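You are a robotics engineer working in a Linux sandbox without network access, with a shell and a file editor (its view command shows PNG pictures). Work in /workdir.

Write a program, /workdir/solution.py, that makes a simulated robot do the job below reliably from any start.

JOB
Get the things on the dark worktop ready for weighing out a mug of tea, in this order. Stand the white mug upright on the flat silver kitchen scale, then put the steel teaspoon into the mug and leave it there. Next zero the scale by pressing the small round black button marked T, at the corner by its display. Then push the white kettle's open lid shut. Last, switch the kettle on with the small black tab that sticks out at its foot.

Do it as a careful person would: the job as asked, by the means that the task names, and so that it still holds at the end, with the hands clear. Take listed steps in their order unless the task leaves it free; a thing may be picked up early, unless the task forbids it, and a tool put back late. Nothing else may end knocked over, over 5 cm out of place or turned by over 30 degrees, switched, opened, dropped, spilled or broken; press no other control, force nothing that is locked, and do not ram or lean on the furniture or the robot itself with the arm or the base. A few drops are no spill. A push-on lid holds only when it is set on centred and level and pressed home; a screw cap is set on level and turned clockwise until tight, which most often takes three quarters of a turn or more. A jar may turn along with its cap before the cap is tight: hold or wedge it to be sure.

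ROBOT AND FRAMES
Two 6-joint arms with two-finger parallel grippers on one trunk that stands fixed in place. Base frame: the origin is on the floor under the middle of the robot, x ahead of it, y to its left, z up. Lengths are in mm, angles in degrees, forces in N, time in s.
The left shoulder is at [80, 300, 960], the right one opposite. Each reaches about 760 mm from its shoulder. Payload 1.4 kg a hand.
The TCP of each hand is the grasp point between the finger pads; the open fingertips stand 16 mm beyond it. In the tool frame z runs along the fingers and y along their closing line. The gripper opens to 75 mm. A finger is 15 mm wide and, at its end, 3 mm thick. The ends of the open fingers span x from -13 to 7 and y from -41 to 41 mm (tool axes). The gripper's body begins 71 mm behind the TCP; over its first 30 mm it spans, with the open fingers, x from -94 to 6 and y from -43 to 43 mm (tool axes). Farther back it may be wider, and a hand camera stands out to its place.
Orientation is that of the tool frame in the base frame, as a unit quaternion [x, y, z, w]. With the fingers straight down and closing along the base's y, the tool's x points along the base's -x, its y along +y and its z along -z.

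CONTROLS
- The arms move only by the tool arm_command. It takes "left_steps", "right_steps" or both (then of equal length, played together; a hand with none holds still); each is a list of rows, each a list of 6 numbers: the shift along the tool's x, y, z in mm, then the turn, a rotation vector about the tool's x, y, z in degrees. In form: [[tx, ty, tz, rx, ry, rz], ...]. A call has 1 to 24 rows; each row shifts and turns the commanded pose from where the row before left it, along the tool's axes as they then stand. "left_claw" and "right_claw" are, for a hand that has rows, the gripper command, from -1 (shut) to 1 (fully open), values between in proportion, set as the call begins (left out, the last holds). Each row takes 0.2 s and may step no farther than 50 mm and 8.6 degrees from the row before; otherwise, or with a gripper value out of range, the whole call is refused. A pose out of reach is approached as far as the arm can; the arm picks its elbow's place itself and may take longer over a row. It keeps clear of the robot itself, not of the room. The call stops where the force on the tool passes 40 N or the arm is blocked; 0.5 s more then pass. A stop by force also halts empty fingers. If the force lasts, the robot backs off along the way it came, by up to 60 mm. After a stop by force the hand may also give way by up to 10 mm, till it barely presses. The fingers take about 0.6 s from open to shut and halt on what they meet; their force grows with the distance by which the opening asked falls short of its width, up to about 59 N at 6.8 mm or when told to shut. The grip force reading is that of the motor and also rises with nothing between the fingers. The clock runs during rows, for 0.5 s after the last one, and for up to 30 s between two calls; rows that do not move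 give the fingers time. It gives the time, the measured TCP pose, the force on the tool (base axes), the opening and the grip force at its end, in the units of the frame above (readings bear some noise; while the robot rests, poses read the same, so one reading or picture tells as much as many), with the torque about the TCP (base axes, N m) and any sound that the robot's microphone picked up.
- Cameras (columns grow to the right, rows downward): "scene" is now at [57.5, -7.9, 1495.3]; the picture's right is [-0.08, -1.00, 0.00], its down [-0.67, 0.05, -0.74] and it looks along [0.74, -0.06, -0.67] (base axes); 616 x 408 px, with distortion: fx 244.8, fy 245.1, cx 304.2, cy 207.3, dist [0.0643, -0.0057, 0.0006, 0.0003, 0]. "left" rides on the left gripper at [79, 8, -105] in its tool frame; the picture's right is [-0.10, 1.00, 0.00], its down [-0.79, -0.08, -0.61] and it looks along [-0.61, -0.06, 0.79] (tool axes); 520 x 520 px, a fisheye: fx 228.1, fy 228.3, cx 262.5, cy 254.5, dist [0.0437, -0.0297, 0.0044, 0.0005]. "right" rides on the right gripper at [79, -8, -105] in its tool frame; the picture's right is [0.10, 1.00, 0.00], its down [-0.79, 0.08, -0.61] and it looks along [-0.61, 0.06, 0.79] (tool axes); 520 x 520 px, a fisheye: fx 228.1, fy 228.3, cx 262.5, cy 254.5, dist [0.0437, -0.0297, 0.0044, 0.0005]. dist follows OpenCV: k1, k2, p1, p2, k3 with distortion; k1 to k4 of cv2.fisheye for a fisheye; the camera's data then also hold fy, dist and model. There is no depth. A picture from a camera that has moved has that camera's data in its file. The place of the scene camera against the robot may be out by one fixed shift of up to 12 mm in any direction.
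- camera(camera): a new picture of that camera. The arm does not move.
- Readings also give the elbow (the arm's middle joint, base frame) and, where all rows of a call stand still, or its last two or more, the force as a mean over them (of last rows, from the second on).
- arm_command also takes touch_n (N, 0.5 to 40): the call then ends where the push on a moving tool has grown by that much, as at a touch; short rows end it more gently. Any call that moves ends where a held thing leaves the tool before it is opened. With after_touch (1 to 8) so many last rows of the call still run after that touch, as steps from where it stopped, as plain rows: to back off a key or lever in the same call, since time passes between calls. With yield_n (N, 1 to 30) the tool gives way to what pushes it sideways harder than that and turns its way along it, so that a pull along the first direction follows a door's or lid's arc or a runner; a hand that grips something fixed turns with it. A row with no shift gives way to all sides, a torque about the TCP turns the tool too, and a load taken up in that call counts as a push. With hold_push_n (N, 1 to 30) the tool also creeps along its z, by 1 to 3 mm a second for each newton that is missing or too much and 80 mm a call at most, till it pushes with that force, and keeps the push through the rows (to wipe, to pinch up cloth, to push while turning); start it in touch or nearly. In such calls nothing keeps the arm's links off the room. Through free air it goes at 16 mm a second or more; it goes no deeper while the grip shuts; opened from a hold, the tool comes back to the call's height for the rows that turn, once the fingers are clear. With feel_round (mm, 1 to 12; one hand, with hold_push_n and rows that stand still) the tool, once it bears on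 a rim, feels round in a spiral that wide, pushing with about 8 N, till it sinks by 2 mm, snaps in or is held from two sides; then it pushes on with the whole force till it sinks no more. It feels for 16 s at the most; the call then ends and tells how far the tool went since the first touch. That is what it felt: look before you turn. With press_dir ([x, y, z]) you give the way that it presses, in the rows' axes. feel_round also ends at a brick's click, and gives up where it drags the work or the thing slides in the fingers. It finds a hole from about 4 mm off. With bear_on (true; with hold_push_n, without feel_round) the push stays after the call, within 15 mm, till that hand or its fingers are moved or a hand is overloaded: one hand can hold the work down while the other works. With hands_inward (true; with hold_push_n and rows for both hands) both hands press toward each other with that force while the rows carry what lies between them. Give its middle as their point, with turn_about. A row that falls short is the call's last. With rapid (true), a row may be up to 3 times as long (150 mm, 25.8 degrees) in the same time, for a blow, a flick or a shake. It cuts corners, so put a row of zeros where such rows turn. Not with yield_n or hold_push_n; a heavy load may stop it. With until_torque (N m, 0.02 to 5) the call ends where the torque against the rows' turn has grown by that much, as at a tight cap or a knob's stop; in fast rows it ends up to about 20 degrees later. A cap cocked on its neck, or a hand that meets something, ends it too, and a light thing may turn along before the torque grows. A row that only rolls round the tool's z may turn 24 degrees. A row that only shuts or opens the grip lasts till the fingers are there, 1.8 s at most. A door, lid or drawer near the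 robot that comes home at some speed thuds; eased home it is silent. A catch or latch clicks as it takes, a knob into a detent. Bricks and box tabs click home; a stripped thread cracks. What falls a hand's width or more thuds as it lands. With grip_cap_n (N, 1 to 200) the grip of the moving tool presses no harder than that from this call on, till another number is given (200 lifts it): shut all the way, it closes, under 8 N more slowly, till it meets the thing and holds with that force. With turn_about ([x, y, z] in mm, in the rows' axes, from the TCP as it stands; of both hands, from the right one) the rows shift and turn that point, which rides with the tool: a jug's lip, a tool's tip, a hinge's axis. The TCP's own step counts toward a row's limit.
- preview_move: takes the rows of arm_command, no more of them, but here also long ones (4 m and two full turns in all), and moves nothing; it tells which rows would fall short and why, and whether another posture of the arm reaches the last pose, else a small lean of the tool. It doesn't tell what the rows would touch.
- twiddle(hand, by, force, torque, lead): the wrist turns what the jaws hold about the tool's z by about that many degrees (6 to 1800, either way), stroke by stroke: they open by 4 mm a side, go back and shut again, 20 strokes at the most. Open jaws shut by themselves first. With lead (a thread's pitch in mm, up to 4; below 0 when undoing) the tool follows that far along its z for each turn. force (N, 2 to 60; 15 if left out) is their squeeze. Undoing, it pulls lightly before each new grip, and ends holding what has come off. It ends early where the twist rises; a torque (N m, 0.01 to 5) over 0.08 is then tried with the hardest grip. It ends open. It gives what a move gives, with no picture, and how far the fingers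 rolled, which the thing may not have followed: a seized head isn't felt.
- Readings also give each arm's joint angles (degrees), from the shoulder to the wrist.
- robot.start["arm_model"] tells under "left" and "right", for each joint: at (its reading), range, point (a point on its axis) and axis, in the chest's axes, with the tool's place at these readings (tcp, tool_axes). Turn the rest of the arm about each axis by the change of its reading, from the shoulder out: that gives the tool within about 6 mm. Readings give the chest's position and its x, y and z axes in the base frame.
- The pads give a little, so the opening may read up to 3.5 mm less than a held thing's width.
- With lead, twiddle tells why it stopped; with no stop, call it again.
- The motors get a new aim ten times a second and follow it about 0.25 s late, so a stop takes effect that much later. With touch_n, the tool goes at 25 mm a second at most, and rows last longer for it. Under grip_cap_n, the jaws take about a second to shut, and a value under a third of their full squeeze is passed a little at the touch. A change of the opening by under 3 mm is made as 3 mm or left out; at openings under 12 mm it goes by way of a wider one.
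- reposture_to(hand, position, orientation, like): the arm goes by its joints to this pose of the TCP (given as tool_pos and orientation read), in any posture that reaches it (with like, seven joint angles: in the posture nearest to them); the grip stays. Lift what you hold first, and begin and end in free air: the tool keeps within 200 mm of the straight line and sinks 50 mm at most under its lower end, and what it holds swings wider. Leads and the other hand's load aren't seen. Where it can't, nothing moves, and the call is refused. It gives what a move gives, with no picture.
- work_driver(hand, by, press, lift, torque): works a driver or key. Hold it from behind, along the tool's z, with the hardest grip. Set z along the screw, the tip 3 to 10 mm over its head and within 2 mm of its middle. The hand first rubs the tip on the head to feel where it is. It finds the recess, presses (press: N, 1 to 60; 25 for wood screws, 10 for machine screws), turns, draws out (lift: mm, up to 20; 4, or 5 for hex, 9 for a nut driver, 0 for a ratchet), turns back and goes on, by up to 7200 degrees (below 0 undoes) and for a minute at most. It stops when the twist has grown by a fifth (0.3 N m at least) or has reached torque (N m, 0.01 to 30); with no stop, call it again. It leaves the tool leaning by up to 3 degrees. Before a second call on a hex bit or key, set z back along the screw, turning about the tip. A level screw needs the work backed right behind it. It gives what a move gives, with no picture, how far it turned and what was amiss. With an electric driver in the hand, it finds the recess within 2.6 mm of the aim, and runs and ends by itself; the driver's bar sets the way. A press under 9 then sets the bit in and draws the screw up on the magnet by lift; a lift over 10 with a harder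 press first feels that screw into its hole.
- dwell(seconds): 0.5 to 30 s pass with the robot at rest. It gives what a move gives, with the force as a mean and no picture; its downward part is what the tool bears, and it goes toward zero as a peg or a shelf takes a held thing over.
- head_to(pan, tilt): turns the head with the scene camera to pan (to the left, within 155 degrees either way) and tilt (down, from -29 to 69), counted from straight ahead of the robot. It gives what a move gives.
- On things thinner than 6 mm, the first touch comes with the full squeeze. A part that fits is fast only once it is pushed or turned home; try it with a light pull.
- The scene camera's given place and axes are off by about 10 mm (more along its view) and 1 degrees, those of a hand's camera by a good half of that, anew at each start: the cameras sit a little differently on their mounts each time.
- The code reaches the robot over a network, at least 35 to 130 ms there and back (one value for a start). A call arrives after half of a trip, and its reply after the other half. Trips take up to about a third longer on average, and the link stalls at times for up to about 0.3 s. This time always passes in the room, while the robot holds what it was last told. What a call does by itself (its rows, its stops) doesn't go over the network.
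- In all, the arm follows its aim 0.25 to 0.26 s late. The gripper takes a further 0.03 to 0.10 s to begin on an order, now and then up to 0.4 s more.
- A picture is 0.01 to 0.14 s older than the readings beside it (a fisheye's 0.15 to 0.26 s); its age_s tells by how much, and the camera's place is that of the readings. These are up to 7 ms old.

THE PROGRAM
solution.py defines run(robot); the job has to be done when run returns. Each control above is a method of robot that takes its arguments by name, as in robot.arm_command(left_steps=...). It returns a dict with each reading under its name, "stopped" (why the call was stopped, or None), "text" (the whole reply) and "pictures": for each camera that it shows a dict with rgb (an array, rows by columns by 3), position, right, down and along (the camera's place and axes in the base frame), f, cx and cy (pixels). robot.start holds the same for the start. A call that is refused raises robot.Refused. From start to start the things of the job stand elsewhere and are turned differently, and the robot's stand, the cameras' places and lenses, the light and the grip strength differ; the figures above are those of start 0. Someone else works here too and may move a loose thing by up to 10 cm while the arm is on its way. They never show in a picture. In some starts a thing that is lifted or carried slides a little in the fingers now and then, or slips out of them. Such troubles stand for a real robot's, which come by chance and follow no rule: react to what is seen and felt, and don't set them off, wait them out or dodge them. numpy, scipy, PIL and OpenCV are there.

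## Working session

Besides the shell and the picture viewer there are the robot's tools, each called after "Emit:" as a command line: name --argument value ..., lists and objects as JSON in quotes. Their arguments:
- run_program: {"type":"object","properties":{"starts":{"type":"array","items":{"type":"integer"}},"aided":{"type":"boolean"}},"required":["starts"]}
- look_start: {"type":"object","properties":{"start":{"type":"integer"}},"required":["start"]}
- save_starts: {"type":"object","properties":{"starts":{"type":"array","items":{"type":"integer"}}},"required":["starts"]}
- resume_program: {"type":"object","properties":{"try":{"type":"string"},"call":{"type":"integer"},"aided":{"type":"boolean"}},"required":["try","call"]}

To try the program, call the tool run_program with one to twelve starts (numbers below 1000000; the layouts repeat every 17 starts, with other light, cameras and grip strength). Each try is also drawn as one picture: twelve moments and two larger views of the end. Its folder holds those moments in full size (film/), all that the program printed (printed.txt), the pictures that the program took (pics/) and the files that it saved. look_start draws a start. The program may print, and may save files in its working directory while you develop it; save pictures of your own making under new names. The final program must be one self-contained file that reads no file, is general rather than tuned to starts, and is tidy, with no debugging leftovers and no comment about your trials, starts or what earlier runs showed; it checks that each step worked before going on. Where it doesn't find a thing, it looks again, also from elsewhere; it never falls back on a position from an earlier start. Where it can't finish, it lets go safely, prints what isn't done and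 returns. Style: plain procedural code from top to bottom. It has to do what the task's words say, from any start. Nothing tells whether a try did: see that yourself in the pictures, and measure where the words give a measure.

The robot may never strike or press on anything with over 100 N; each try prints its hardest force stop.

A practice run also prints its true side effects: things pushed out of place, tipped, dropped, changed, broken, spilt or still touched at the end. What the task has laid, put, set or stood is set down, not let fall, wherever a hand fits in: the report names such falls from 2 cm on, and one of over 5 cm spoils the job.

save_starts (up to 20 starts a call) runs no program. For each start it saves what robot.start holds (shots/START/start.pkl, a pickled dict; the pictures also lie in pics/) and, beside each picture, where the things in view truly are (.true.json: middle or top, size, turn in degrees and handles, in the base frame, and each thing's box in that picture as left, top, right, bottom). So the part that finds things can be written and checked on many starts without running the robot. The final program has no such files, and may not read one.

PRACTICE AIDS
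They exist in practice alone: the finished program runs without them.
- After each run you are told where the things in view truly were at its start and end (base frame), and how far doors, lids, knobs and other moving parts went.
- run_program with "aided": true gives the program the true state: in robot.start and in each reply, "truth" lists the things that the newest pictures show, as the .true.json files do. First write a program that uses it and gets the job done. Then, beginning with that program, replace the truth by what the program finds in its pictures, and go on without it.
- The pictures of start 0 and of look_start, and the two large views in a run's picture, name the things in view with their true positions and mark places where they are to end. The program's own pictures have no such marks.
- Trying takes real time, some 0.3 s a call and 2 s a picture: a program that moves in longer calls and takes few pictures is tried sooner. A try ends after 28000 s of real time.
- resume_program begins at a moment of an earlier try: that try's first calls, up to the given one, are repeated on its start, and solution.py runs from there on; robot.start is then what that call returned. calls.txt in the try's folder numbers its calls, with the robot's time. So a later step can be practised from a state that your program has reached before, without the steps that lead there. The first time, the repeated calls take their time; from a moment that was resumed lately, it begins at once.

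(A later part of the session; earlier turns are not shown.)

```bash
cd /workdir; sed -n 800,1140p solution.py
```

```text
    """The least distance from each set of points to the worktop and to what stands on it."""
    standing = []
    if job.kettle is not None:
        standing += posts(job.kettle, [(0, 0, 92, 30), (0, 0, 80, 218), (112, 0, 25, 205), (85, 180, 25, 218),
                                       (112, TAB_YAW, 18, 44)])
        if not job.lid_shut:
            standing += posts(job.kettle, [(62, 0, 60, 335)])
    if job.mug is not None and "mug" not in ignore:
        standing += posts(job.mug, [(0, 0, 40, MUG_HEIGHT), (60, 0, 18, 90)] + [(0, 0, 60, 145)] * job.spoon_in)
        if not stands(job.mug):
            standing += posts(job.mug, [(0, 0, 40, 55), (0, 0, 40, 15), (60, 0, 18, 50)])
    if job.spoon is not None and "spoon" not in ignore and not job.spoon_in:
        standing += posts(job.spoon, [(45, 0, 24, 14), (10, 0, 12, 14), (-20, 0, 14, 10), (-55, 0, 16, 8)])
    z = points[..., 2]
    least = z - (-np.inf if "top" in ignore else job.top)
    for x, y, top, radius in standing:
        least = np.minimum(least, np.maximum(np.hypot(points[..., 0] - x, points[..., 1] - y) - radius, z - top))
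    if job.scale is not None and "scale" not in ignore:
        outside = np.abs(apply(invert(job.scale), points) + 50 * UP) - [*SCALE_HALF, 50]
        least = np.minimum(least, np.where(("top" in ignore) & (outside[..., 2] > -2), np.inf, outside.max(-1)))
    return least.min(-1)


def strain(job, hand, poses):
    """0 for poses well within an arm's range, up to 1 for each joint near a limit, infinite beyond."""
    joints = joints_of(hand, poses) - job.bias[hand]
    spare = np.minimum(joints - JOINT_LOW, JOINT_HIGH - joints)
    return np.where(spare.min(-1) < 0, np.inf, (np.maximum(1 - spare / 14, 0) ** 2).sum(-1))


def crowding(job, costs, poses, points, margin, ignore=()):
    """Adds to the costs of poses for how near their points come to anything."""
    costs, possible = costs.copy(), np.isfinite(costs)
    free = clearance(job, apply(poses[possible], points), ignore)
    costs[possible] += np.where(free < margin, np.inf, np.maximum(1 - (free - margin) / 20, 0) ** 2)
    return costs


def line(start, goal):
    return nudge(start, SHARES * gap(start, goal))


def sweep(hand, stations):
    """Poses along even turns of the joints through these sets of joint angles."""
    return pose_of(hand, np.vstack([np.linspace(a, b, 25) for a, b in zip(stations, stations[1:])]))


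def rows_along(path, speed):
    """Rows for arm_command that ease in and out along a path of poses, in calls that fit."""
    steps = gap(path[:-1], path[1:])
    effort = (np.linalg.norm(steps.reshape(-1, 2, 3), axis=2) / speed).max(1)
    effort = np.r_[0, np.cumsum(effort + 1e-6)]
    calls = int(effort[-1] // 17) + 1
    count = int(effort[-1] / calls + 4)
    pace = np.minimum(np.minimum(np.arange(count), np.arange(count)[::-1]) + 1, 3)
    done = np.r_[0, np.cumsum(np.tile(pace, calls))] / pace.sum() / calls
    at = np.interp(done * effort[-1], effort, np.arange(len(path)))
    index = np.minimum(at.astype(int), len(steps) - 1)
    poses = nudge(path[index], steps[index] * (at - index)[:, None])
    return gap(np.eye(4), invert(poses[:-1]) @ poses[1:]).reshape(calls, count, 6).tolist()


def command(job, hand, rows, **options):
    job.reply = job.robot.arm_command(**{hand + "_steps": rows}, **options)
    if job.reply["stopped"]:
        job.aim[hand], job.load[hand] = read_pose(job, hand), NO_LOAD
    return not job.reply["stopped"]


def steer(job, hand, aims, speed):
    """Takes the commanded pose along a path, as far as the wrist bends; tells whether nothing stopped it."""
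    joints = joints_of(hand, aims)
    joints[:, 3:] = np.clip(joints[:, 3:], -WRIST_STOPS, WRIST_STOPS)
    aims = pose_of(hand, joints)
    calls = rows_along(np.concatenate([job.aim[hand][None], aims]), speed)
    job.aim[hand] = aims[-1]
    return all(command(job, hand, rows + STILL) for rows in calls)


def lag(job, hand):
    """How far the hand trails its aim, beyond what its load accounts for."""
    return gap(braced(hand, read_pose(job, hand), *job.load[hand]), job.aim[hand])


def follow(job, hand, path, speed, fresh=False):
    """Moves along a path that begins at the hand, which keeps its lag or, if fresh, sheds it on the way."""
    lags = lag(job, hand) * np.linspace(1, 1 - fresh, len(path))[:, None]
    return steer(job, hand, nudge(braced(hand, as_read(job, hand, path), *job.load[hand]), lags), speed)


def move(job, hand, goal, speed=GENTLE):
    return follow(job, hand, line(true_pose(job, hand), goal), speed)


def miss(job, hand, goal):
    return np.linalg.norm(origin(goal) - origin(true_pose(job, hand)))


def settle(job, hand, goal, within=2.5):
    """Asks again for the rest of the way, of which friction keeps a part; tells whether the hand got there."""
    for _ in range(4):
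        rest = gap(true_pose(job, hand), goal)
        if np.linalg.norm(rest.reshape(2, 3), axis=1).max() < within or not move(job, hand, nudge(goal, -0.15 * rest)):
            break
    return miss(job, hand, goal) < 8


def exert(job, hand, force, point=FINGERTIP):
    """Lets a point of the tool bear upward with a force or, below zero, press down."""
    here, trailing = read_pose(job, hand), lag(job, hand)
    job.load[hand] = (point, force * UP)
    return steer(job, hand, line(job.aim[hand], nudge(braced(hand, here, *job.load[hand]), trailing)), GENTLE)


def set_fingers(job, hand, width, squeeze=200):
    command(job, hand, STILL * 7, grip_cap_n=squeeze, **{hand + "_claw": 2 * width / FULL_OPENING - 1})


def travel(job, hand, goal):
    """Swings an empty hand to a pose by the shortest of several ways that keeps clear of everything."""
    ends, points = np.array([true_pose(job, hand), goal]), hand_points(opening(job, hand))
    need = min(25, clearance(job, apply(ends, points)).min() - 3)
    first, last = joints_of(hand, ends)
    ways = []
    for rise, back in ((0, 0), (40, 0), (40, 60), (90, 40), (90, 120), (150, 80), (150, 180), (220, 200)):
        raised = shift(rise * UP - back * unit((origin(ends) - shoulder(hand)) * [1, 1, 0])) @ ends
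        between = np.clip(joints_of(hand, raised) - job.bias[hand], JOINT_LOW, JOINT_HIGH) + job.bias[hand]
        path = sweep(hand, [first, *between, last] if rise else [first, last])
        ways.append((min(clearance(job, apply(path, points)).min(), need), path))
    free, path = max(ways, key=lambda way: way[0])
    if free < min(need, 5):
        raise Stuck("there is no free way for the %s arm" % hand)
    job.drift[hand] = np.zeros(6)
    if not follow(job, hand, path, FAST, fresh=True):
        raise Stuck("the %s arm met something on its way" % hand)
    if np.linalg.norm(lag(job, hand)[:3]) > 20:
        job.aim[hand] = read_pose(job, hand)


def park(job, hand):
    rest = shift([300, 480 * SIDE[hand], job.top + 150]) @ pointing(25 * SIDE[hand], 30)
    if np.linalg.norm(origin(true_pose(job, hand)) - origin(rest)) > 50:
        travel(job, hand, rest)


def reach(job, hand, goal):
    """Takes an empty hand to a pose, with the other one out of the way."""
    park(job, "left" if hand == "right" else "right")
    travel(job, hand, goal)


def cheapest(costs, what):
    """The index of the least cost; an infinite one means that it can't be done."""
    if not np.isfinite(costs).any():
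        raise Stuck("neither arm can " + what)
    return np.unravel_index(np.argmin(costs), np.shape(costs))


def nearer_hand(point):
    return min(SIDE, key=lambda hand: np.linalg.norm(point - shoulder(hand)))


def look_at(job, hand, target, aside=0, far=210, slope=55):
    """A picture of a spot, from as near as can be to this distance, slope and angle to the arm's own direction."""
    swing, tip, distance, tilt = combinations(aside * np.array([1, 0.6, 0.3]) + [0, 15, -15], np.arange(25, 80, 10),
                                              far * np.array([1, 1.2, 1.5, 1.9, 2.4]), np.arange(15, 80, 10))
    yaw = bearing(target - shoulder(hand)) + swing
    poses = shift(target) @ pointing(yaw, 90 - tip) @ shift(-UP * distance[:, None])
    poses = shift(origin(poses)) @ pointing(yaw, tilt) @ shift(-origin(job.mount[hand]))
    costs = (strain(job, hand, poses) + np.abs(swing - aside) / 30 + np.abs(tip - slope) / 20 + 2 * distance / far
             + np.where((tip + tilt > 66) & (tip + tilt < 105), np.abs(tip + tilt - 85) / 60, np.inf))
    reach(job, hand, poses[cheapest(crowding(job, costs, poses, hand_points(FULL_OPENING), 25), "look there")])
    return look(job, hand)


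def steepest(job, hand, point, least_tilt):
    """The pose at a point, heading away from the shoulder, that looks down as far as the arm allows."""
    poses = shift(point) @ pointing(bearing(point - shoulder(hand)), np.arange(least_tilt, 80.0, 4))
    return poses[np.isfinite(strain(job, hand, poses)).argmax()]


def survey(job, forward, height, sideways):
    """Pictures of the whole worktop, from the head and from three places with each hand."""
    for hand in SIDE:
        park(job, hand)
    views = [look(job, None)]
    for hand, stations in (("left", (330, 180, 30)), ("right", (-430, -260, -90))):
        for y in stations:
            travel(job, hand, steepest(job, hand, np.array([forward, y + sideways, job.top + height]), 28))
            views.append(look(job, hand))
        park(job, hand)
    return views


def begin(robot):
    """What the program knows; the worktop's height is a first guess, which the map replaces."""
    job = SimpleNamespace(robot=robot, reply=robot.start, top=905.0, keys=[], edges=None, mount={},
                          kettle=None, scale=None, mug=None, spoon=None,
                          rakes=0, scale_moved=False, spoon_in=False, lid_shut=False)
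    job.bias = {hand: np.zeros(6) for hand in SIDE}
    job.drift = {hand: np.zeros(6) for hand in SIDE}
    job.aim = {hand: read_pose(job, hand) for hand in SIDE}
    job.load = {hand: NO_LOAD for hand in SIDE}
    return job


# ---------------------------------------------------------------- planning a transfer

BACK_OFF, LIFT, HOVER, ATTEMPTS = 70.0, 38.0, 16.0, 12
OPENINGS = {"mug": 46.0, "spoon": 32.0}  # of the fingers, as they come and go
WEIGHTS = {"mug": 3.0, "spoon": 0.25}  # N
SQUEEZES = {"mug": 200.0, "spoon": 18.0}  # N, as a cap on the grip
BERTHS = {"mug": 26.0, "spoon": 32.0}  # the room wished for while carrying: from other things
BRINKS = {"mug": 45.0, "spoon": 90.0}  # and from the worktop's edge


def outline(thing):
    """Points on a thing, in its own frame."""
    if thing == "spoon":
        middle, half = spoon_shape()
        return np.vstack([(middle + half)[::5], (middle - half)[::5]])
    ring = MUG_RADIUS * heading(np.arange(0, 360, 30.0))
    return np.vstack([ring, ring + MUG_HEIGHT * UP, [[62, 0, 26], [77, 0, 50]]])


def mug_grips():
    """Pinches of the mug's wall, away from its handle: the tool's pose on it as gripped and as held, and a cost."""
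    angle, side, tilt = combinations(np.arange(60, 301, 15), (90, -90), (35, 45, 55, 63))
    end = 11 * np.cos(np.radians(tilt))
    depth = (36 - end) / np.tan(np.radians(tilt))
    tip = ((MUG_RADIUS - MUG_WALL / 2) * heading(angle) + (18 - end)[:, None] * heading(angle + side)
           + (MUG_HEIGHT - depth)[:, None] * UP)
    grips = shift(tip) @ pointing(angle + side, tilt) @ shift(-FINGERTIP)
    return grips, grips, np.maximum(1.5 - np.abs(wrap(angle)) / 70, 0) + np.interp(tilt, (45, 55, 63), (0, 0.4, 4))


def spoon_grips():
    """Pinches of the spoon's handle: the tool's pose on it before and after the fingers line it up, and a cost."""
    along, aside, yaw, tilt, lean, askew = combinations((-25, 0), (0, 9, -9), (0, 180), (-12, 0, 12, 24, 35, 45),
                                                        (0, 12, -12, 24, -24), (0, 20, -20, 40, -40))
    held = turn(X, lean) @ pointing(yaw, tilt) @ shift([-2, 0, -11])
    held = shift(-UP * apply(held, hand_points(6)[:4])[..., 2].min(1, keepdims=True)) @ held
    pinch = shift(along[:, None] * X)
    costs = (lean / 13) ** 2 + (askew / 20) ** 2 + np.abs(aside) / 4 + (along + 25) / 20
    return pinch @ turn(UP, askew) @ shift(aside[:, None] * Y) @ held, pinch @ held, costs


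def mug_goals(job):
    """Poses of the mug on the pan, each with a pose to come to it from, and a cost."""
    off, direction, yaw = combinations((0, 9, 18), np.arange(0, 360, 60), np.arange(0, 360, 15))
    goals = job.scale @ shift(PAN + off[:, None] * heading(direction)) @ turn(UP, yaw)
    by_button = np.maximum(1 - np.abs(wrap(yaw - bearing(BUTTON - PAN))) / 70, 0)
    return goals, shift(LIFT * UP) @ goals, (off / 18) ** 2 + by_button


def spoon_goals(job):
    """Poses of the spoon, bowl down and just off the mug's floor, each with one over the rim, and a cost."""
    lean, direction, spin = combinations((4, 12, 20, 28), np.arange(0, 360, 30), np.arange(0, 360, 15))
    upright = turn(UP, direction) @ turn(Y, lean) @ turn(UP, spin) @ turn(Y, 90) @ shift(-SPOON_TIP)
    low = (MUG_FLOOR + 13) * UP - 32 * np.tan(np.radians(lean))[:, None] * heading(direction)
    high = (MUG_HEIGHT + 20) * UP
    return shift(origin(job.mug) + low) @ upright, shift(origin(job.mug) + high) @ upright, (lean / 18) ** 2


def work_cost(job, hand, thing, tools, above=None, width=None):
    """The cost of gripping or letting go at these poses, and of coming and going."""
    above = shift(LIFT * UP) @ tools if above is None else above
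    costs = strain(job, hand, tools)
    possible = np.isfinite(costs)
    behind = tools[possible] @ shift(-BACK_OFF * UP)
    costs[possible] += (strain(job, hand, above[possible]) + strain(job, hand, behind)) / 2
    points = hand_points(OPENINGS[thing] if width is None else width)
    costs = crowding(job, costs, tools, points[4:], 7, (thing,))
    return crowding(job, costs, tools, points[:4], 4, (thing, "top"))


def way_cost(job, thing, starts, ends):
    """The cost of carrying a thing between these poses; the mug should have a low, straight way."""
    change = gap(starts, ends) * [1, 1, 0, 1, 1, 1]
    costs = nothing = np.zeros(len(change))
    for share in np.linspace(0.15, 1, 8) if thing == "mug" else ():
        poses = nudge(shift(LIFT * UP) @ starts, share * change)
        costs = np.maximum(costs, crowding(job, nothing, poses, outline(thing), 4, (thing, "top", "spoon")))
    return costs + np.linalg.norm(change[:, :2], axis=1) / 1000


def free_spots(job, thing):
    """Poses on the worktop, clear of its edge and of all else, at which a thing may be put down, and a cost."""
    x, y, yaw = combinations(np.arange(390, 660, 25), np.arange(-450, 251, 25), np.arange(0, 360, 20))
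    spots = shift(np.column_stack([x, y, 0 * x + job.top])) @ turn(UP, yaw)
    middle, rim = inland(job, origin(spots)), inland(job, apply(spots, outline(thing))).min(1)
    costs = np.where((middle > 50) & (rim > 20), 2.5 + 12 * np.maximum(1 - middle / 85, 0) ** 2, np.inf)
    costs = crowding(job, costs, spots, outline(thing), 14, (thing, "top"))
    return spots[np.isfinite(costs)], costs[np.isfinite(costs)]


def new_plan(kind, cost, hand, grip, held, goal, entry=None):
    """A move of a thing: "final" to where it belongs, a "hop" to a better spot, or a "rake" into reach.

    grip and held are poses of the tool in the thing's frame; the thing comes down from entry to goal.
    """
    entry = shift(LIFT * UP) @ goal if entry is None else entry
    return SimpleNamespace(kind=kind, cost=cost, hand=hand, grip=grip, held=held, goal=goal, entry=entry)


def plan_rake(job, hand):
    """Shut fingertips, set down behind the spoon's handle, draw it toward the arm."""
    along, behind, swing, tilt = combinations(np.arange(-60, 50, 6), (14, 9, 4), (0, 15, -15, 30, -30),
                                              (30, 38, 44, 49, 53))
    toward = unit(apply(invert(job.spoon), shoulder(hand))[:2])[1]
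    tips = apply(job.spoon, along[:, None] * X - np.sign(toward) * behind[:, None] * Y)
    tools = shift(tips) @ pointing(bearing(tips - shoulder(hand)) + swing, tilt) @ shift(-FINGERTIP)
    pull = shift(70 * np.sign(toward) * job.spoon[:3, 1])
    costs = np.abs(along + 30) / 40 + (14 - behind) / 8 + np.abs(swing) / 60 + 10 * max(0.6 - abs(toward), 0)
    for poses in (tools, pull @ tools):
        costs += work_cost(job, hand, "spoon", poses, shift(HOVER * UP) @ poses, 0) / 3
    costs[inland(job, apply(pull, tips)) < 55] = np.inf
    grip = invert(job.spoon) @ tools[costs.argmin()]
    return new_plan("rake", 7 + job.rakes + costs.min(), hand, grip, grip, pull @ job.spoon)


def plan_transfer(job, thing):
    """The next move of a thing: to its goal if one arm can take it there, or else to a spot from which one can."""
    start = getattr(job, thing)
    grips, held, grip_cost = mug_grips() if thing == "mug" else spoon_grips()
    goals, entries, goal_cost = mug_goals(job) if thing == "mug" else spoon_goals(job)
    holds, hold = np.unique(held, axis=0, return_inverse=True)
    spots, spot_cost = free_spots(job, thing)
    plans, take, onward = [], {}, np.inf
    for hand in SIDE:
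        take[hand] = grip_cost + work_cost(job, hand, thing, start @ grips)
        for rise in () if stands(start) else (LIFT / 2, LIFT):
            poses = start @ shift(rise * UP) @ grips
            take[hand] = crowding(job, take[hand], poses, hand_points(OPENINGS[thing]), 12, (thing,))
        finish = goal_cost + work_cost(job, hand, thing, goals @ holds[:, None], entries @ holds[:, None])[hold.ravel()]
        costs = take[hand][:, None] + finish + way_cost(job, thing, start, goals)
        g, n = np.unravel_index(costs.argmin(), costs.shape)
        plans.append(new_plan("final", costs.min(), hand, grips[g], held[g], goals[n], entries[n]))
        rest = grip_cost + finish.min(1)
        for g in np.argsort(rest)[:60]:
            onward = np.minimum(onward, rest[g] + work_cost(job, hand, thing, spots @ grips[g]))
```

```bash
cd /workdir; sed -n 1140,1492p solution.py
```

```text
            onward = np.minimum(onward, rest[g] + work_cost(job, hand, thing, spots @ grips[g]))
    over_goal = shift(origin(goals[0]) - origin(spots)) @ spots
    spot_cost += way_cost(job, thing, start, spots) + onward + way_cost(job, thing, spots, over_goal)
    for hand in SIDE:
        for g in np.argsort(take[hand])[:40]:
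            costs = take[hand][g] + spot_cost + work_cost(job, hand, thing, spots @ held[g])
            plans.append(new_plan("hop", costs.min(), hand, grips[g], held[g], spots[costs.argmin()]))
        if thing == "spoon":
            plans.append(plan_rake(job, hand))
    return plans[cheapest([plan.cost for plan in plans], "move the " + thing)[0]]


def carrying_path(job, thing, plan, start):
    """The best of many arcs from a pose of the hand to the plan's entry: clear, low, and over the worktop."""
    bulge = np.column_stack(combinations(*[np.arange(-150, 151, 50)] * 2, (0, 25, 60, 110, 170, 240)))
    bulges, change = shift(2 * SHARES * (1 - SHARES) * bulge[:, None]), gap(start, plan.entry @ plan.held)
    arcs = np.vstack([bulges @ nudge(start, SHARES ** [1, 1, 1, pace, pace, pace] * change) for pace in (1, 0.6, 1.6)])
    load = apply(invert(plan.held), outline(thing))
    strains = np.minimum(strain(job, plan.hand, arcs), 100).mean(1)
    free = clearance(job, apply(arcs, np.vstack([hand_points(10), load])), (thing,))
    shadow = resting(job, apply(arcs, load))
    overhang = np.maximum(1 - inland(job, shadow).min(-1) / BRINKS[thing], 0)
    overlap = np.clip(-clearance(job, shadow, (thing, "top", "scale")), 0, 14)
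    costs = strains + (30 * np.maximum(1 - free / BERTHS[thing], 0) ** 2 + 10 * overhang ** 2 + overlap / 2).mean(1)
    costs += np.tile(np.linalg.norm(bulge, axis=1) / 150 + WEIGHTS[thing] * bulge[:, 2] / 100, 3)
    costs[free.min(1) < min(free[0, 0] - 3, 8)] = np.inf
    return arcs[cheapest(costs, "carry the " + thing)]


# ---------------------------------------------------------------- looking for things and carrying them

def looks_round(job, target, asides=(0, 45, -45), **options):
    return [look_at(job, nearer_hand(target), target, aside, **options) for aside in asides]


def find_spoon(job, views, low, high):
    """The spoon's pose; a doubtful match counts only if it holds in pictures of that very spot."""
    for score, pose in spoon_matches(job, views, low, high)[:2]:
        if 0.88 < score < 1.3:
            spot = origin(pose)
            score, pose = spoon_matches(job, looks_round(job, spot, (25, -25, 0)), spot[:2] - 30, spot[:2] + 30)[0]
        if score > 1.05:
            return pose
    return None


def search(job, thing, near, views=None):
    """Finds a thing anew: round where it should be, from several sides, and failing that all over the worktop."""
    find = {"mug": find_mug, "spoon": find_spoon, "scale": find_scale, "kettle": find_kettle}[thing]
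    found = None
    if near is not None:
        views = views or looks_round(job, near if thing == "spoon" else near + 30 * UP)
        found = find(job, views, near[:2] - 150, near[:2] + 150)
    for stations in ((490, 175, 50), (460, 200, -30)):
        if found is None:
            found = find(job, survey(job, *stations)[1:], *WORKTOP)
    if found is None:
        raise Stuck("the %s was not found" % thing)
    setattr(job, thing, found)


def seen_in_place(job, thing, view):
    """The thing's pose by a close view, or None if it doesn't show where it was."""
    if thing == "spoon":
        score = max(fit_spoon([view], job.spoon, overturned)[0] for overturned in (False, True))
        return job.spoon if score > 0.7 else None
    score, pose = find_round([view], shift(around(0 * UP, 120, 5.0)) @ job.mug, MUG_SHAPE, 1)
    return pose if score > 0.3 and np.linalg.norm(origin(pose) - origin(job.mug)) < 15 else None


def approach(job, thing):
    """Plans a thing's next move and brings the hand up to it, looking for it anew if it doesn't show there."""
    confirmed = False
    for _ in range(ATTEMPTS):
        plan, start = plan_transfer(job, thing), getattr(job, thing)
        reach(job, plan.hand, start @ plan.grip @ shift(-BACK_OFF * UP))
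        seen = seen_in_place(job, thing, look(job, plan.hand))
        if seen is not None or confirmed:
            setattr(job, thing, start if seen is None else seen)
            return plan
        search(job, thing, origin(start))
        confirmed = np.linalg.norm(origin(getattr(job, thing)) - origin(start)) < 15
    raise Stuck("the %s does not stay where it is seen" % thing)


def let_go(job, hand, width):
    exert(job, hand, 0)
    for step in (14, width):
        set_fingers(job, hand, step)
    move(job, hand, shift(10 * UP) @ true_pose(job, hand) @ shift(-BACK_OFF * UP))
    set_fingers(job, hand, FULL_OPENING)


def set_down(job, hand, thing, tool):
    if holding(job, hand) and move(job, hand, shift(-3 * UP) @ tool, SLOW):
        exert(job, hand, -0.5 * (thing == "mug"), job.load[hand][0])


def grasp(job, thing, plan):
    """Grips the thing and lifts it a little; tells whether it sits well, and puts it back if it has slid."""
    hand, start = plan.hand, getattr(job, thing)
    tool = start @ plan.grip
    set_fingers(job, hand, OPENINGS[thing])
    for rise, within in ((LIFT, 4), (0 if thing == "mug" else 12, 2.5)):
        station = start @ shift(rise * UP) @ plan.grip
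        move(job, hand, station)
        if miss(job, hand, station) > 15 or not settle(job, hand, station, within):
            return False
    if thing == "spoon":
        move(job, hand, shift(-5 * UP) @ tool, SLOW)
        exert(job, hand, -1)
    set_fingers(job, hand, 0, SQUEEZES[thing])
    width = opening(job, hand)
    if holding(job, hand):
        exert(job, hand, WEIGHTS[thing], origin(invert(plan.held)))
        if move(job, hand, shift(LIFT * UP) @ tool, SLOW):
            settle(job, hand, shift(LIFT * UP) @ tool, 5)
    if opening(job, hand) < width - 2:
        set_down(job, hand, thing, tool)
        return False
    return holding(job, hand)


def deliver(job, thing, plan):
    """Carries the held thing to the plan's goal and lowers it; the mug goes back if the scale has been moved."""
    hand, entry, goal = plan.hand, plan.entry @ plan.held, plan.goal @ plan.held
    follow(job, hand, carrying_path(job, thing, plan, true_pose(job, hand)), GENTLE, fresh=True)
    view = look(job, hand)
    if not holding(job, hand):
        return
    if thing == "mug" and plan.kind == "final" and scale_has_moved(job, [view, look(job, None)]):
        goal = job.mug @ plan.held
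        entry, job.scale_moved = shift(LIFT * UP) @ goal, True
        move(job, hand, entry)
    settle(job, hand, entry, 3)
    set_down(job, hand, thing, goal)


def rake(job, plan):
    """Draws the spoon along the worktop with the shut fingertips."""
    hand, tool = plan.hand, job.spoon @ plan.grip
    job.rakes += 1
    set_fingers(job, hand, 0)
    move(job, hand, shift(HOVER * UP) @ tool)
    if settle(job, hand, shift(HOVER * UP) @ tool):
        move(job, hand, shift(-3 * UP) @ tool, SLOW)
        exert(job, hand, -1)
        move(job, hand, plan.goal @ plan.grip, SLOW)
        exert(job, hand, 0)
    move(job, hand, shift(35 * UP) @ true_pose(job, hand) @ shift(-30 * UP))
    set_fingers(job, hand, FULL_OPENING)


def transfer(job, thing):
    """One try at moving a thing to its goal or toward it; returns the spot over which it left the hand."""
    plan = approach(job, thing)
    if plan.kind == "rake":
        rake(job, plan)
        return (origin(job.spoon) + origin(plan.goal)) / 2
    if grasp(job, thing, plan):
        deliver(job, thing, plan)
    left = true_pose(job, plan.hand) @ invert(plan.held)
    spot = resting(job, origin(left))
    if thing == "mug":
        job.mug = shift(spot) @ turn(UP, bearing(left[:3, 0]))
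    let_go(job, plan.hand, OPENINGS[thing])
    return spot


def press_pose(job, point, yaws, tilts):
    """The hand and pose that best put the shut fingertips on a point, the first yaw and tilt being the wish."""
    yaw, tilt = combinations(yaws, tilts)
    poses = shift(point) @ pointing(yaw, tilt) @ shift(-FINGERTIP)
    wish = np.abs(wrap(yaw - yaws[0])) / 90 + np.abs(tilt - tilts[0]) / 20
    costs = [crowding(job, wish + strain(job, hand, poses) + strain(job, hand, shift(35 * UP) @ poses), poses,
                      hand_points(0)[4:], 8) for hand in SIDE]
    h, n = cheapest(costs, "reach the control")
    return list(SIDE)[h], poses[n]


def press(job, hand, tool, force):
    """Presses straight down with the shut fingertips at this pose, and draws back."""
    set_fingers(job, hand, 0)
    move(job, hand, shift(10 * UP) @ tool)
    if settle(job, hand, shift(10 * UP) @ tool, 2):
        move(job, hand, shift(-2 * UP) @ tool, SLOW)
        exert(job, hand, -force)
        exert(job, hand, 0)
    move(job, hand, shift(35 * UP) @ tool)
    set_fingers(job, hand, FULL_OPENING)


# ---------------------------------------------------------------- the steps

def map_the_worktop(job):
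    for hand in SIDE:
        move(job, hand, shift([-30, 0, 95]) @ true_pose(job, hand), FAST)
    job.reply = job.robot.head_to(pan=-10, tilt=45)
    for stations in ((470, 180, 0), (440, 200, 40), (480, 170, -40)):
        job.keys, job.kettle, job.scale = [], None, None
        views = survey(job, *stations)
        job.mount = {hand: camera_mount([view for view in views if view["hand"] == hand]) for hand in SIDE}
        if build_map(job, views) and build_map(job, views):
            job.kettle, job.scale = find_kettle(job, views, *WORKTOP), find_scale(job, views, *WORKTOP)
        if job.kettle is not None and job.scale is not None:
            job.mug = find_mug(job, views, *WORKTOP)
            job.spoon = spoon_matches(job, views[1:], *WORKTOP)[0][1]
            return
    raise Stuck("the kettle and the scale were not both found")


def stand_mug_on_scale(job):
    if job.mug is None:
        search(job, "mug", None)
    for _ in range(ATTEMPTS):
        spot = transfer(job, "mug")
        if job.scale_moved:
            job.scale_moved = False
            search(job, "scale", origin(job.scale))
        search(job, "mug", spot)
        if not stands(job.mug):
            search(job, "mug", resting(job, apply(job.mug, MUG_HEIGHT / 2 * UP)))
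        if mug_is_on_pan(job):
            return
    raise Stuck("the mug would not get onto the scale")


def put_spoon_in_mug(job):
    spot = None if job.spoon is None else origin(job.spoon)
    for _ in range(ATTEMPTS):
        search(job, "spoon", spot)
        spot = transfer(job, "spoon")
        if np.linalg.norm(spot - origin(job.mug)) > 90:
            continue
        job.spoon_in = True
        for asides in ((0, 45, -45), (-25, 10, 30)):
            views = looks_round(job, origin(job.mug) + 70 * UP, asides)
            search(job, "mug", origin(job.mug), views)
            if not mug_is_on_pan(job):
                raise Stuck("the mug is no longer on the scale")
            if spoon_is_in_mug(job, views):
                return
        job.spoon_in = False
    raise Stuck("the spoon would not get into the mug")


def zero_scale(job):
    for force in (5, 6, 7, 7):
        button = apply(job.scale, BUTTON)
        yaws = bearing(button - shoulder(nearer_hand(button))) + np.array([0, 15, -15, 30, -30, 50, -50])
        hand, tool = press_pose(job, button, yaws, (25, 35, 45))
        reach(job, hand, shift(35 * UP) @ tool)
        score, seen = find_button([look(job, hand)], button, 12)
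        if score > 0.25:
            press(job, hand, shift(seen - button) @ tool, force)
            for aside in (0, -35):
                if display_reads_zero(job, look_at(job, hand, apply(job.scale, DISPLAY), aside, far=170)):
                    return
        search(job, "scale", origin(job.scale))
    raise Stuck("the display would not read zero")


def switch_tab(job):
    return apply(job.kettle, 111 * heading(TAB_YAW) + 42 * UP)


def look_at_kettle(job):
    search(job, "kettle", origin(job.kettle), looks_round(job, switch_tab(job) + 30 * UP, (-40, 0), slope=40))


def lid_stroke(job):
    """The hand, and its way, that best take the lid down with the fingertips, beside its knob."""
    options = []
    for hand in SIDE:
        side = np.sign(apply(invert(job.kettle), shoulder(hand))[1])
        lids = job.kettle @ shift(HINGE) @ turn(Y, np.r_[107, np.linspace(85, 0, 18)])
        tips = apply(lids, np.array([-68, 30 * side, 14]))
        yaw, tilt = combinations(bearing(tips[9] - shoulder(hand)) + np.array([0, 10, -10]), np.arange(80, 116, 5))
        paths = shift(tips) @ (pointing(yaw, tilt) @ shift(-FINGERTIP))[:, None]
        costs = strain(job, hand, paths).mean(1) + (tilt - 80) / 20 + np.abs(heading(yaw) @ job.kettle[:3, 0])
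        options.append((costs.min(), hand, paths[costs.argmin()]))
    return options[cheapest([option[0] for option in options], "reach the lid")[0]][1:]


def shut_lid(job):
    for attempt in range(4):
        look_at_kettle(job)
        hand, path = lid_stroke(job)
        standoff = path[0] @ shift(-80 * UP)
        reach(job, hand, standoff)
        if attempt == 0 and not lid_stands_open(job, look(job, hand)):
            continue
        set_fingers(job, hand, 0)
        move(job, hand, path[0])
        settle(job, hand, path[0], 4)
        follow(job, hand, np.concatenate([true_pose(job, hand)[None], path[1:]]), SLOW)
        exert(job, hand, -2.5)
        down = true_pose(job, hand)[2, 3] < path[-1][2, 3] + 10
        exert(job, hand, 0)
        for pose in (shift(30 * UP) @ path[-1], path[-1] @ shift(-110 * UP), standoff):
            move(job, hand, pose)
        job.lid_shut = down and not lid_stands_open(job, look(job, hand))
        set_fingers(job, hand, FULL_OPENING)
        if job.lid_shut:
            return
    raise Stuck("the lid would not shut")


def switch_kettle_on(job):
    for force in (5, 6, 7, 7):
        look_at_kettle(job)
        tab = switch_tab(job)
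        yaws = bearing(origin(job.kettle) - tab) + np.array([0, 15, -15, 30, -30, 45, -45])
        hand, tool = press_pose(job, tab, yaws, (40, 45, 50, 55))
        standoff = shift(35 * UP) @ tool @ shift(-20 * UP)
        reach(job, hand, standoff)
        look(job, hand)
        press(job, hand, tool, force)
        move(job, hand, standoff)
        if lamp_is_lit(job, look(job, hand)) or lamp_is_lit(job, look_at(job, hand, tab, far=170, slope=40)):
            return
    raise Stuck("the kettle's lamp would not light")


def withdraw(job, hand):
    """Lowers whatever a hand still holds till it bears on something, lets go, and parks the hand."""
    if holding(job, hand):
        for _ in range(25):
            if lag(job, hand)[2] < -18 or not move(job, hand, shift(-12 * UP) @ true_pose(job, hand), SLOW):
                break
        let_go(job, hand, OPENINGS["spoon"])
    park(job, hand)


def run(robot):
    job = begin(robot)
    to_do = {"stand the mug on the scale": stand_mug_on_scale,
             "put the spoon into the mug": put_spoon_in_mug,
             "zero the scale": zero_scale,
             "shut the kettle's lid": shut_lid,
             "switch the kettle on": switch_kettle_on}
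    try:
        map_the_worktop(job)
        for name in list(to_do):
            to_do[name](job)
            del to_do[name]
    except (Stuck, robot.Refused, ValueError, cv2.error) as reason:
        print("Stopped: %s. Not done: %s." % (reason, ", ".join(to_do)))
    for hand in SIDE:
        try:
            withdraw(job, hand)
        except (Stuck, robot.Refused) as reason:
            print("The %s hand is not parked: %s." % (hand, reason))
```

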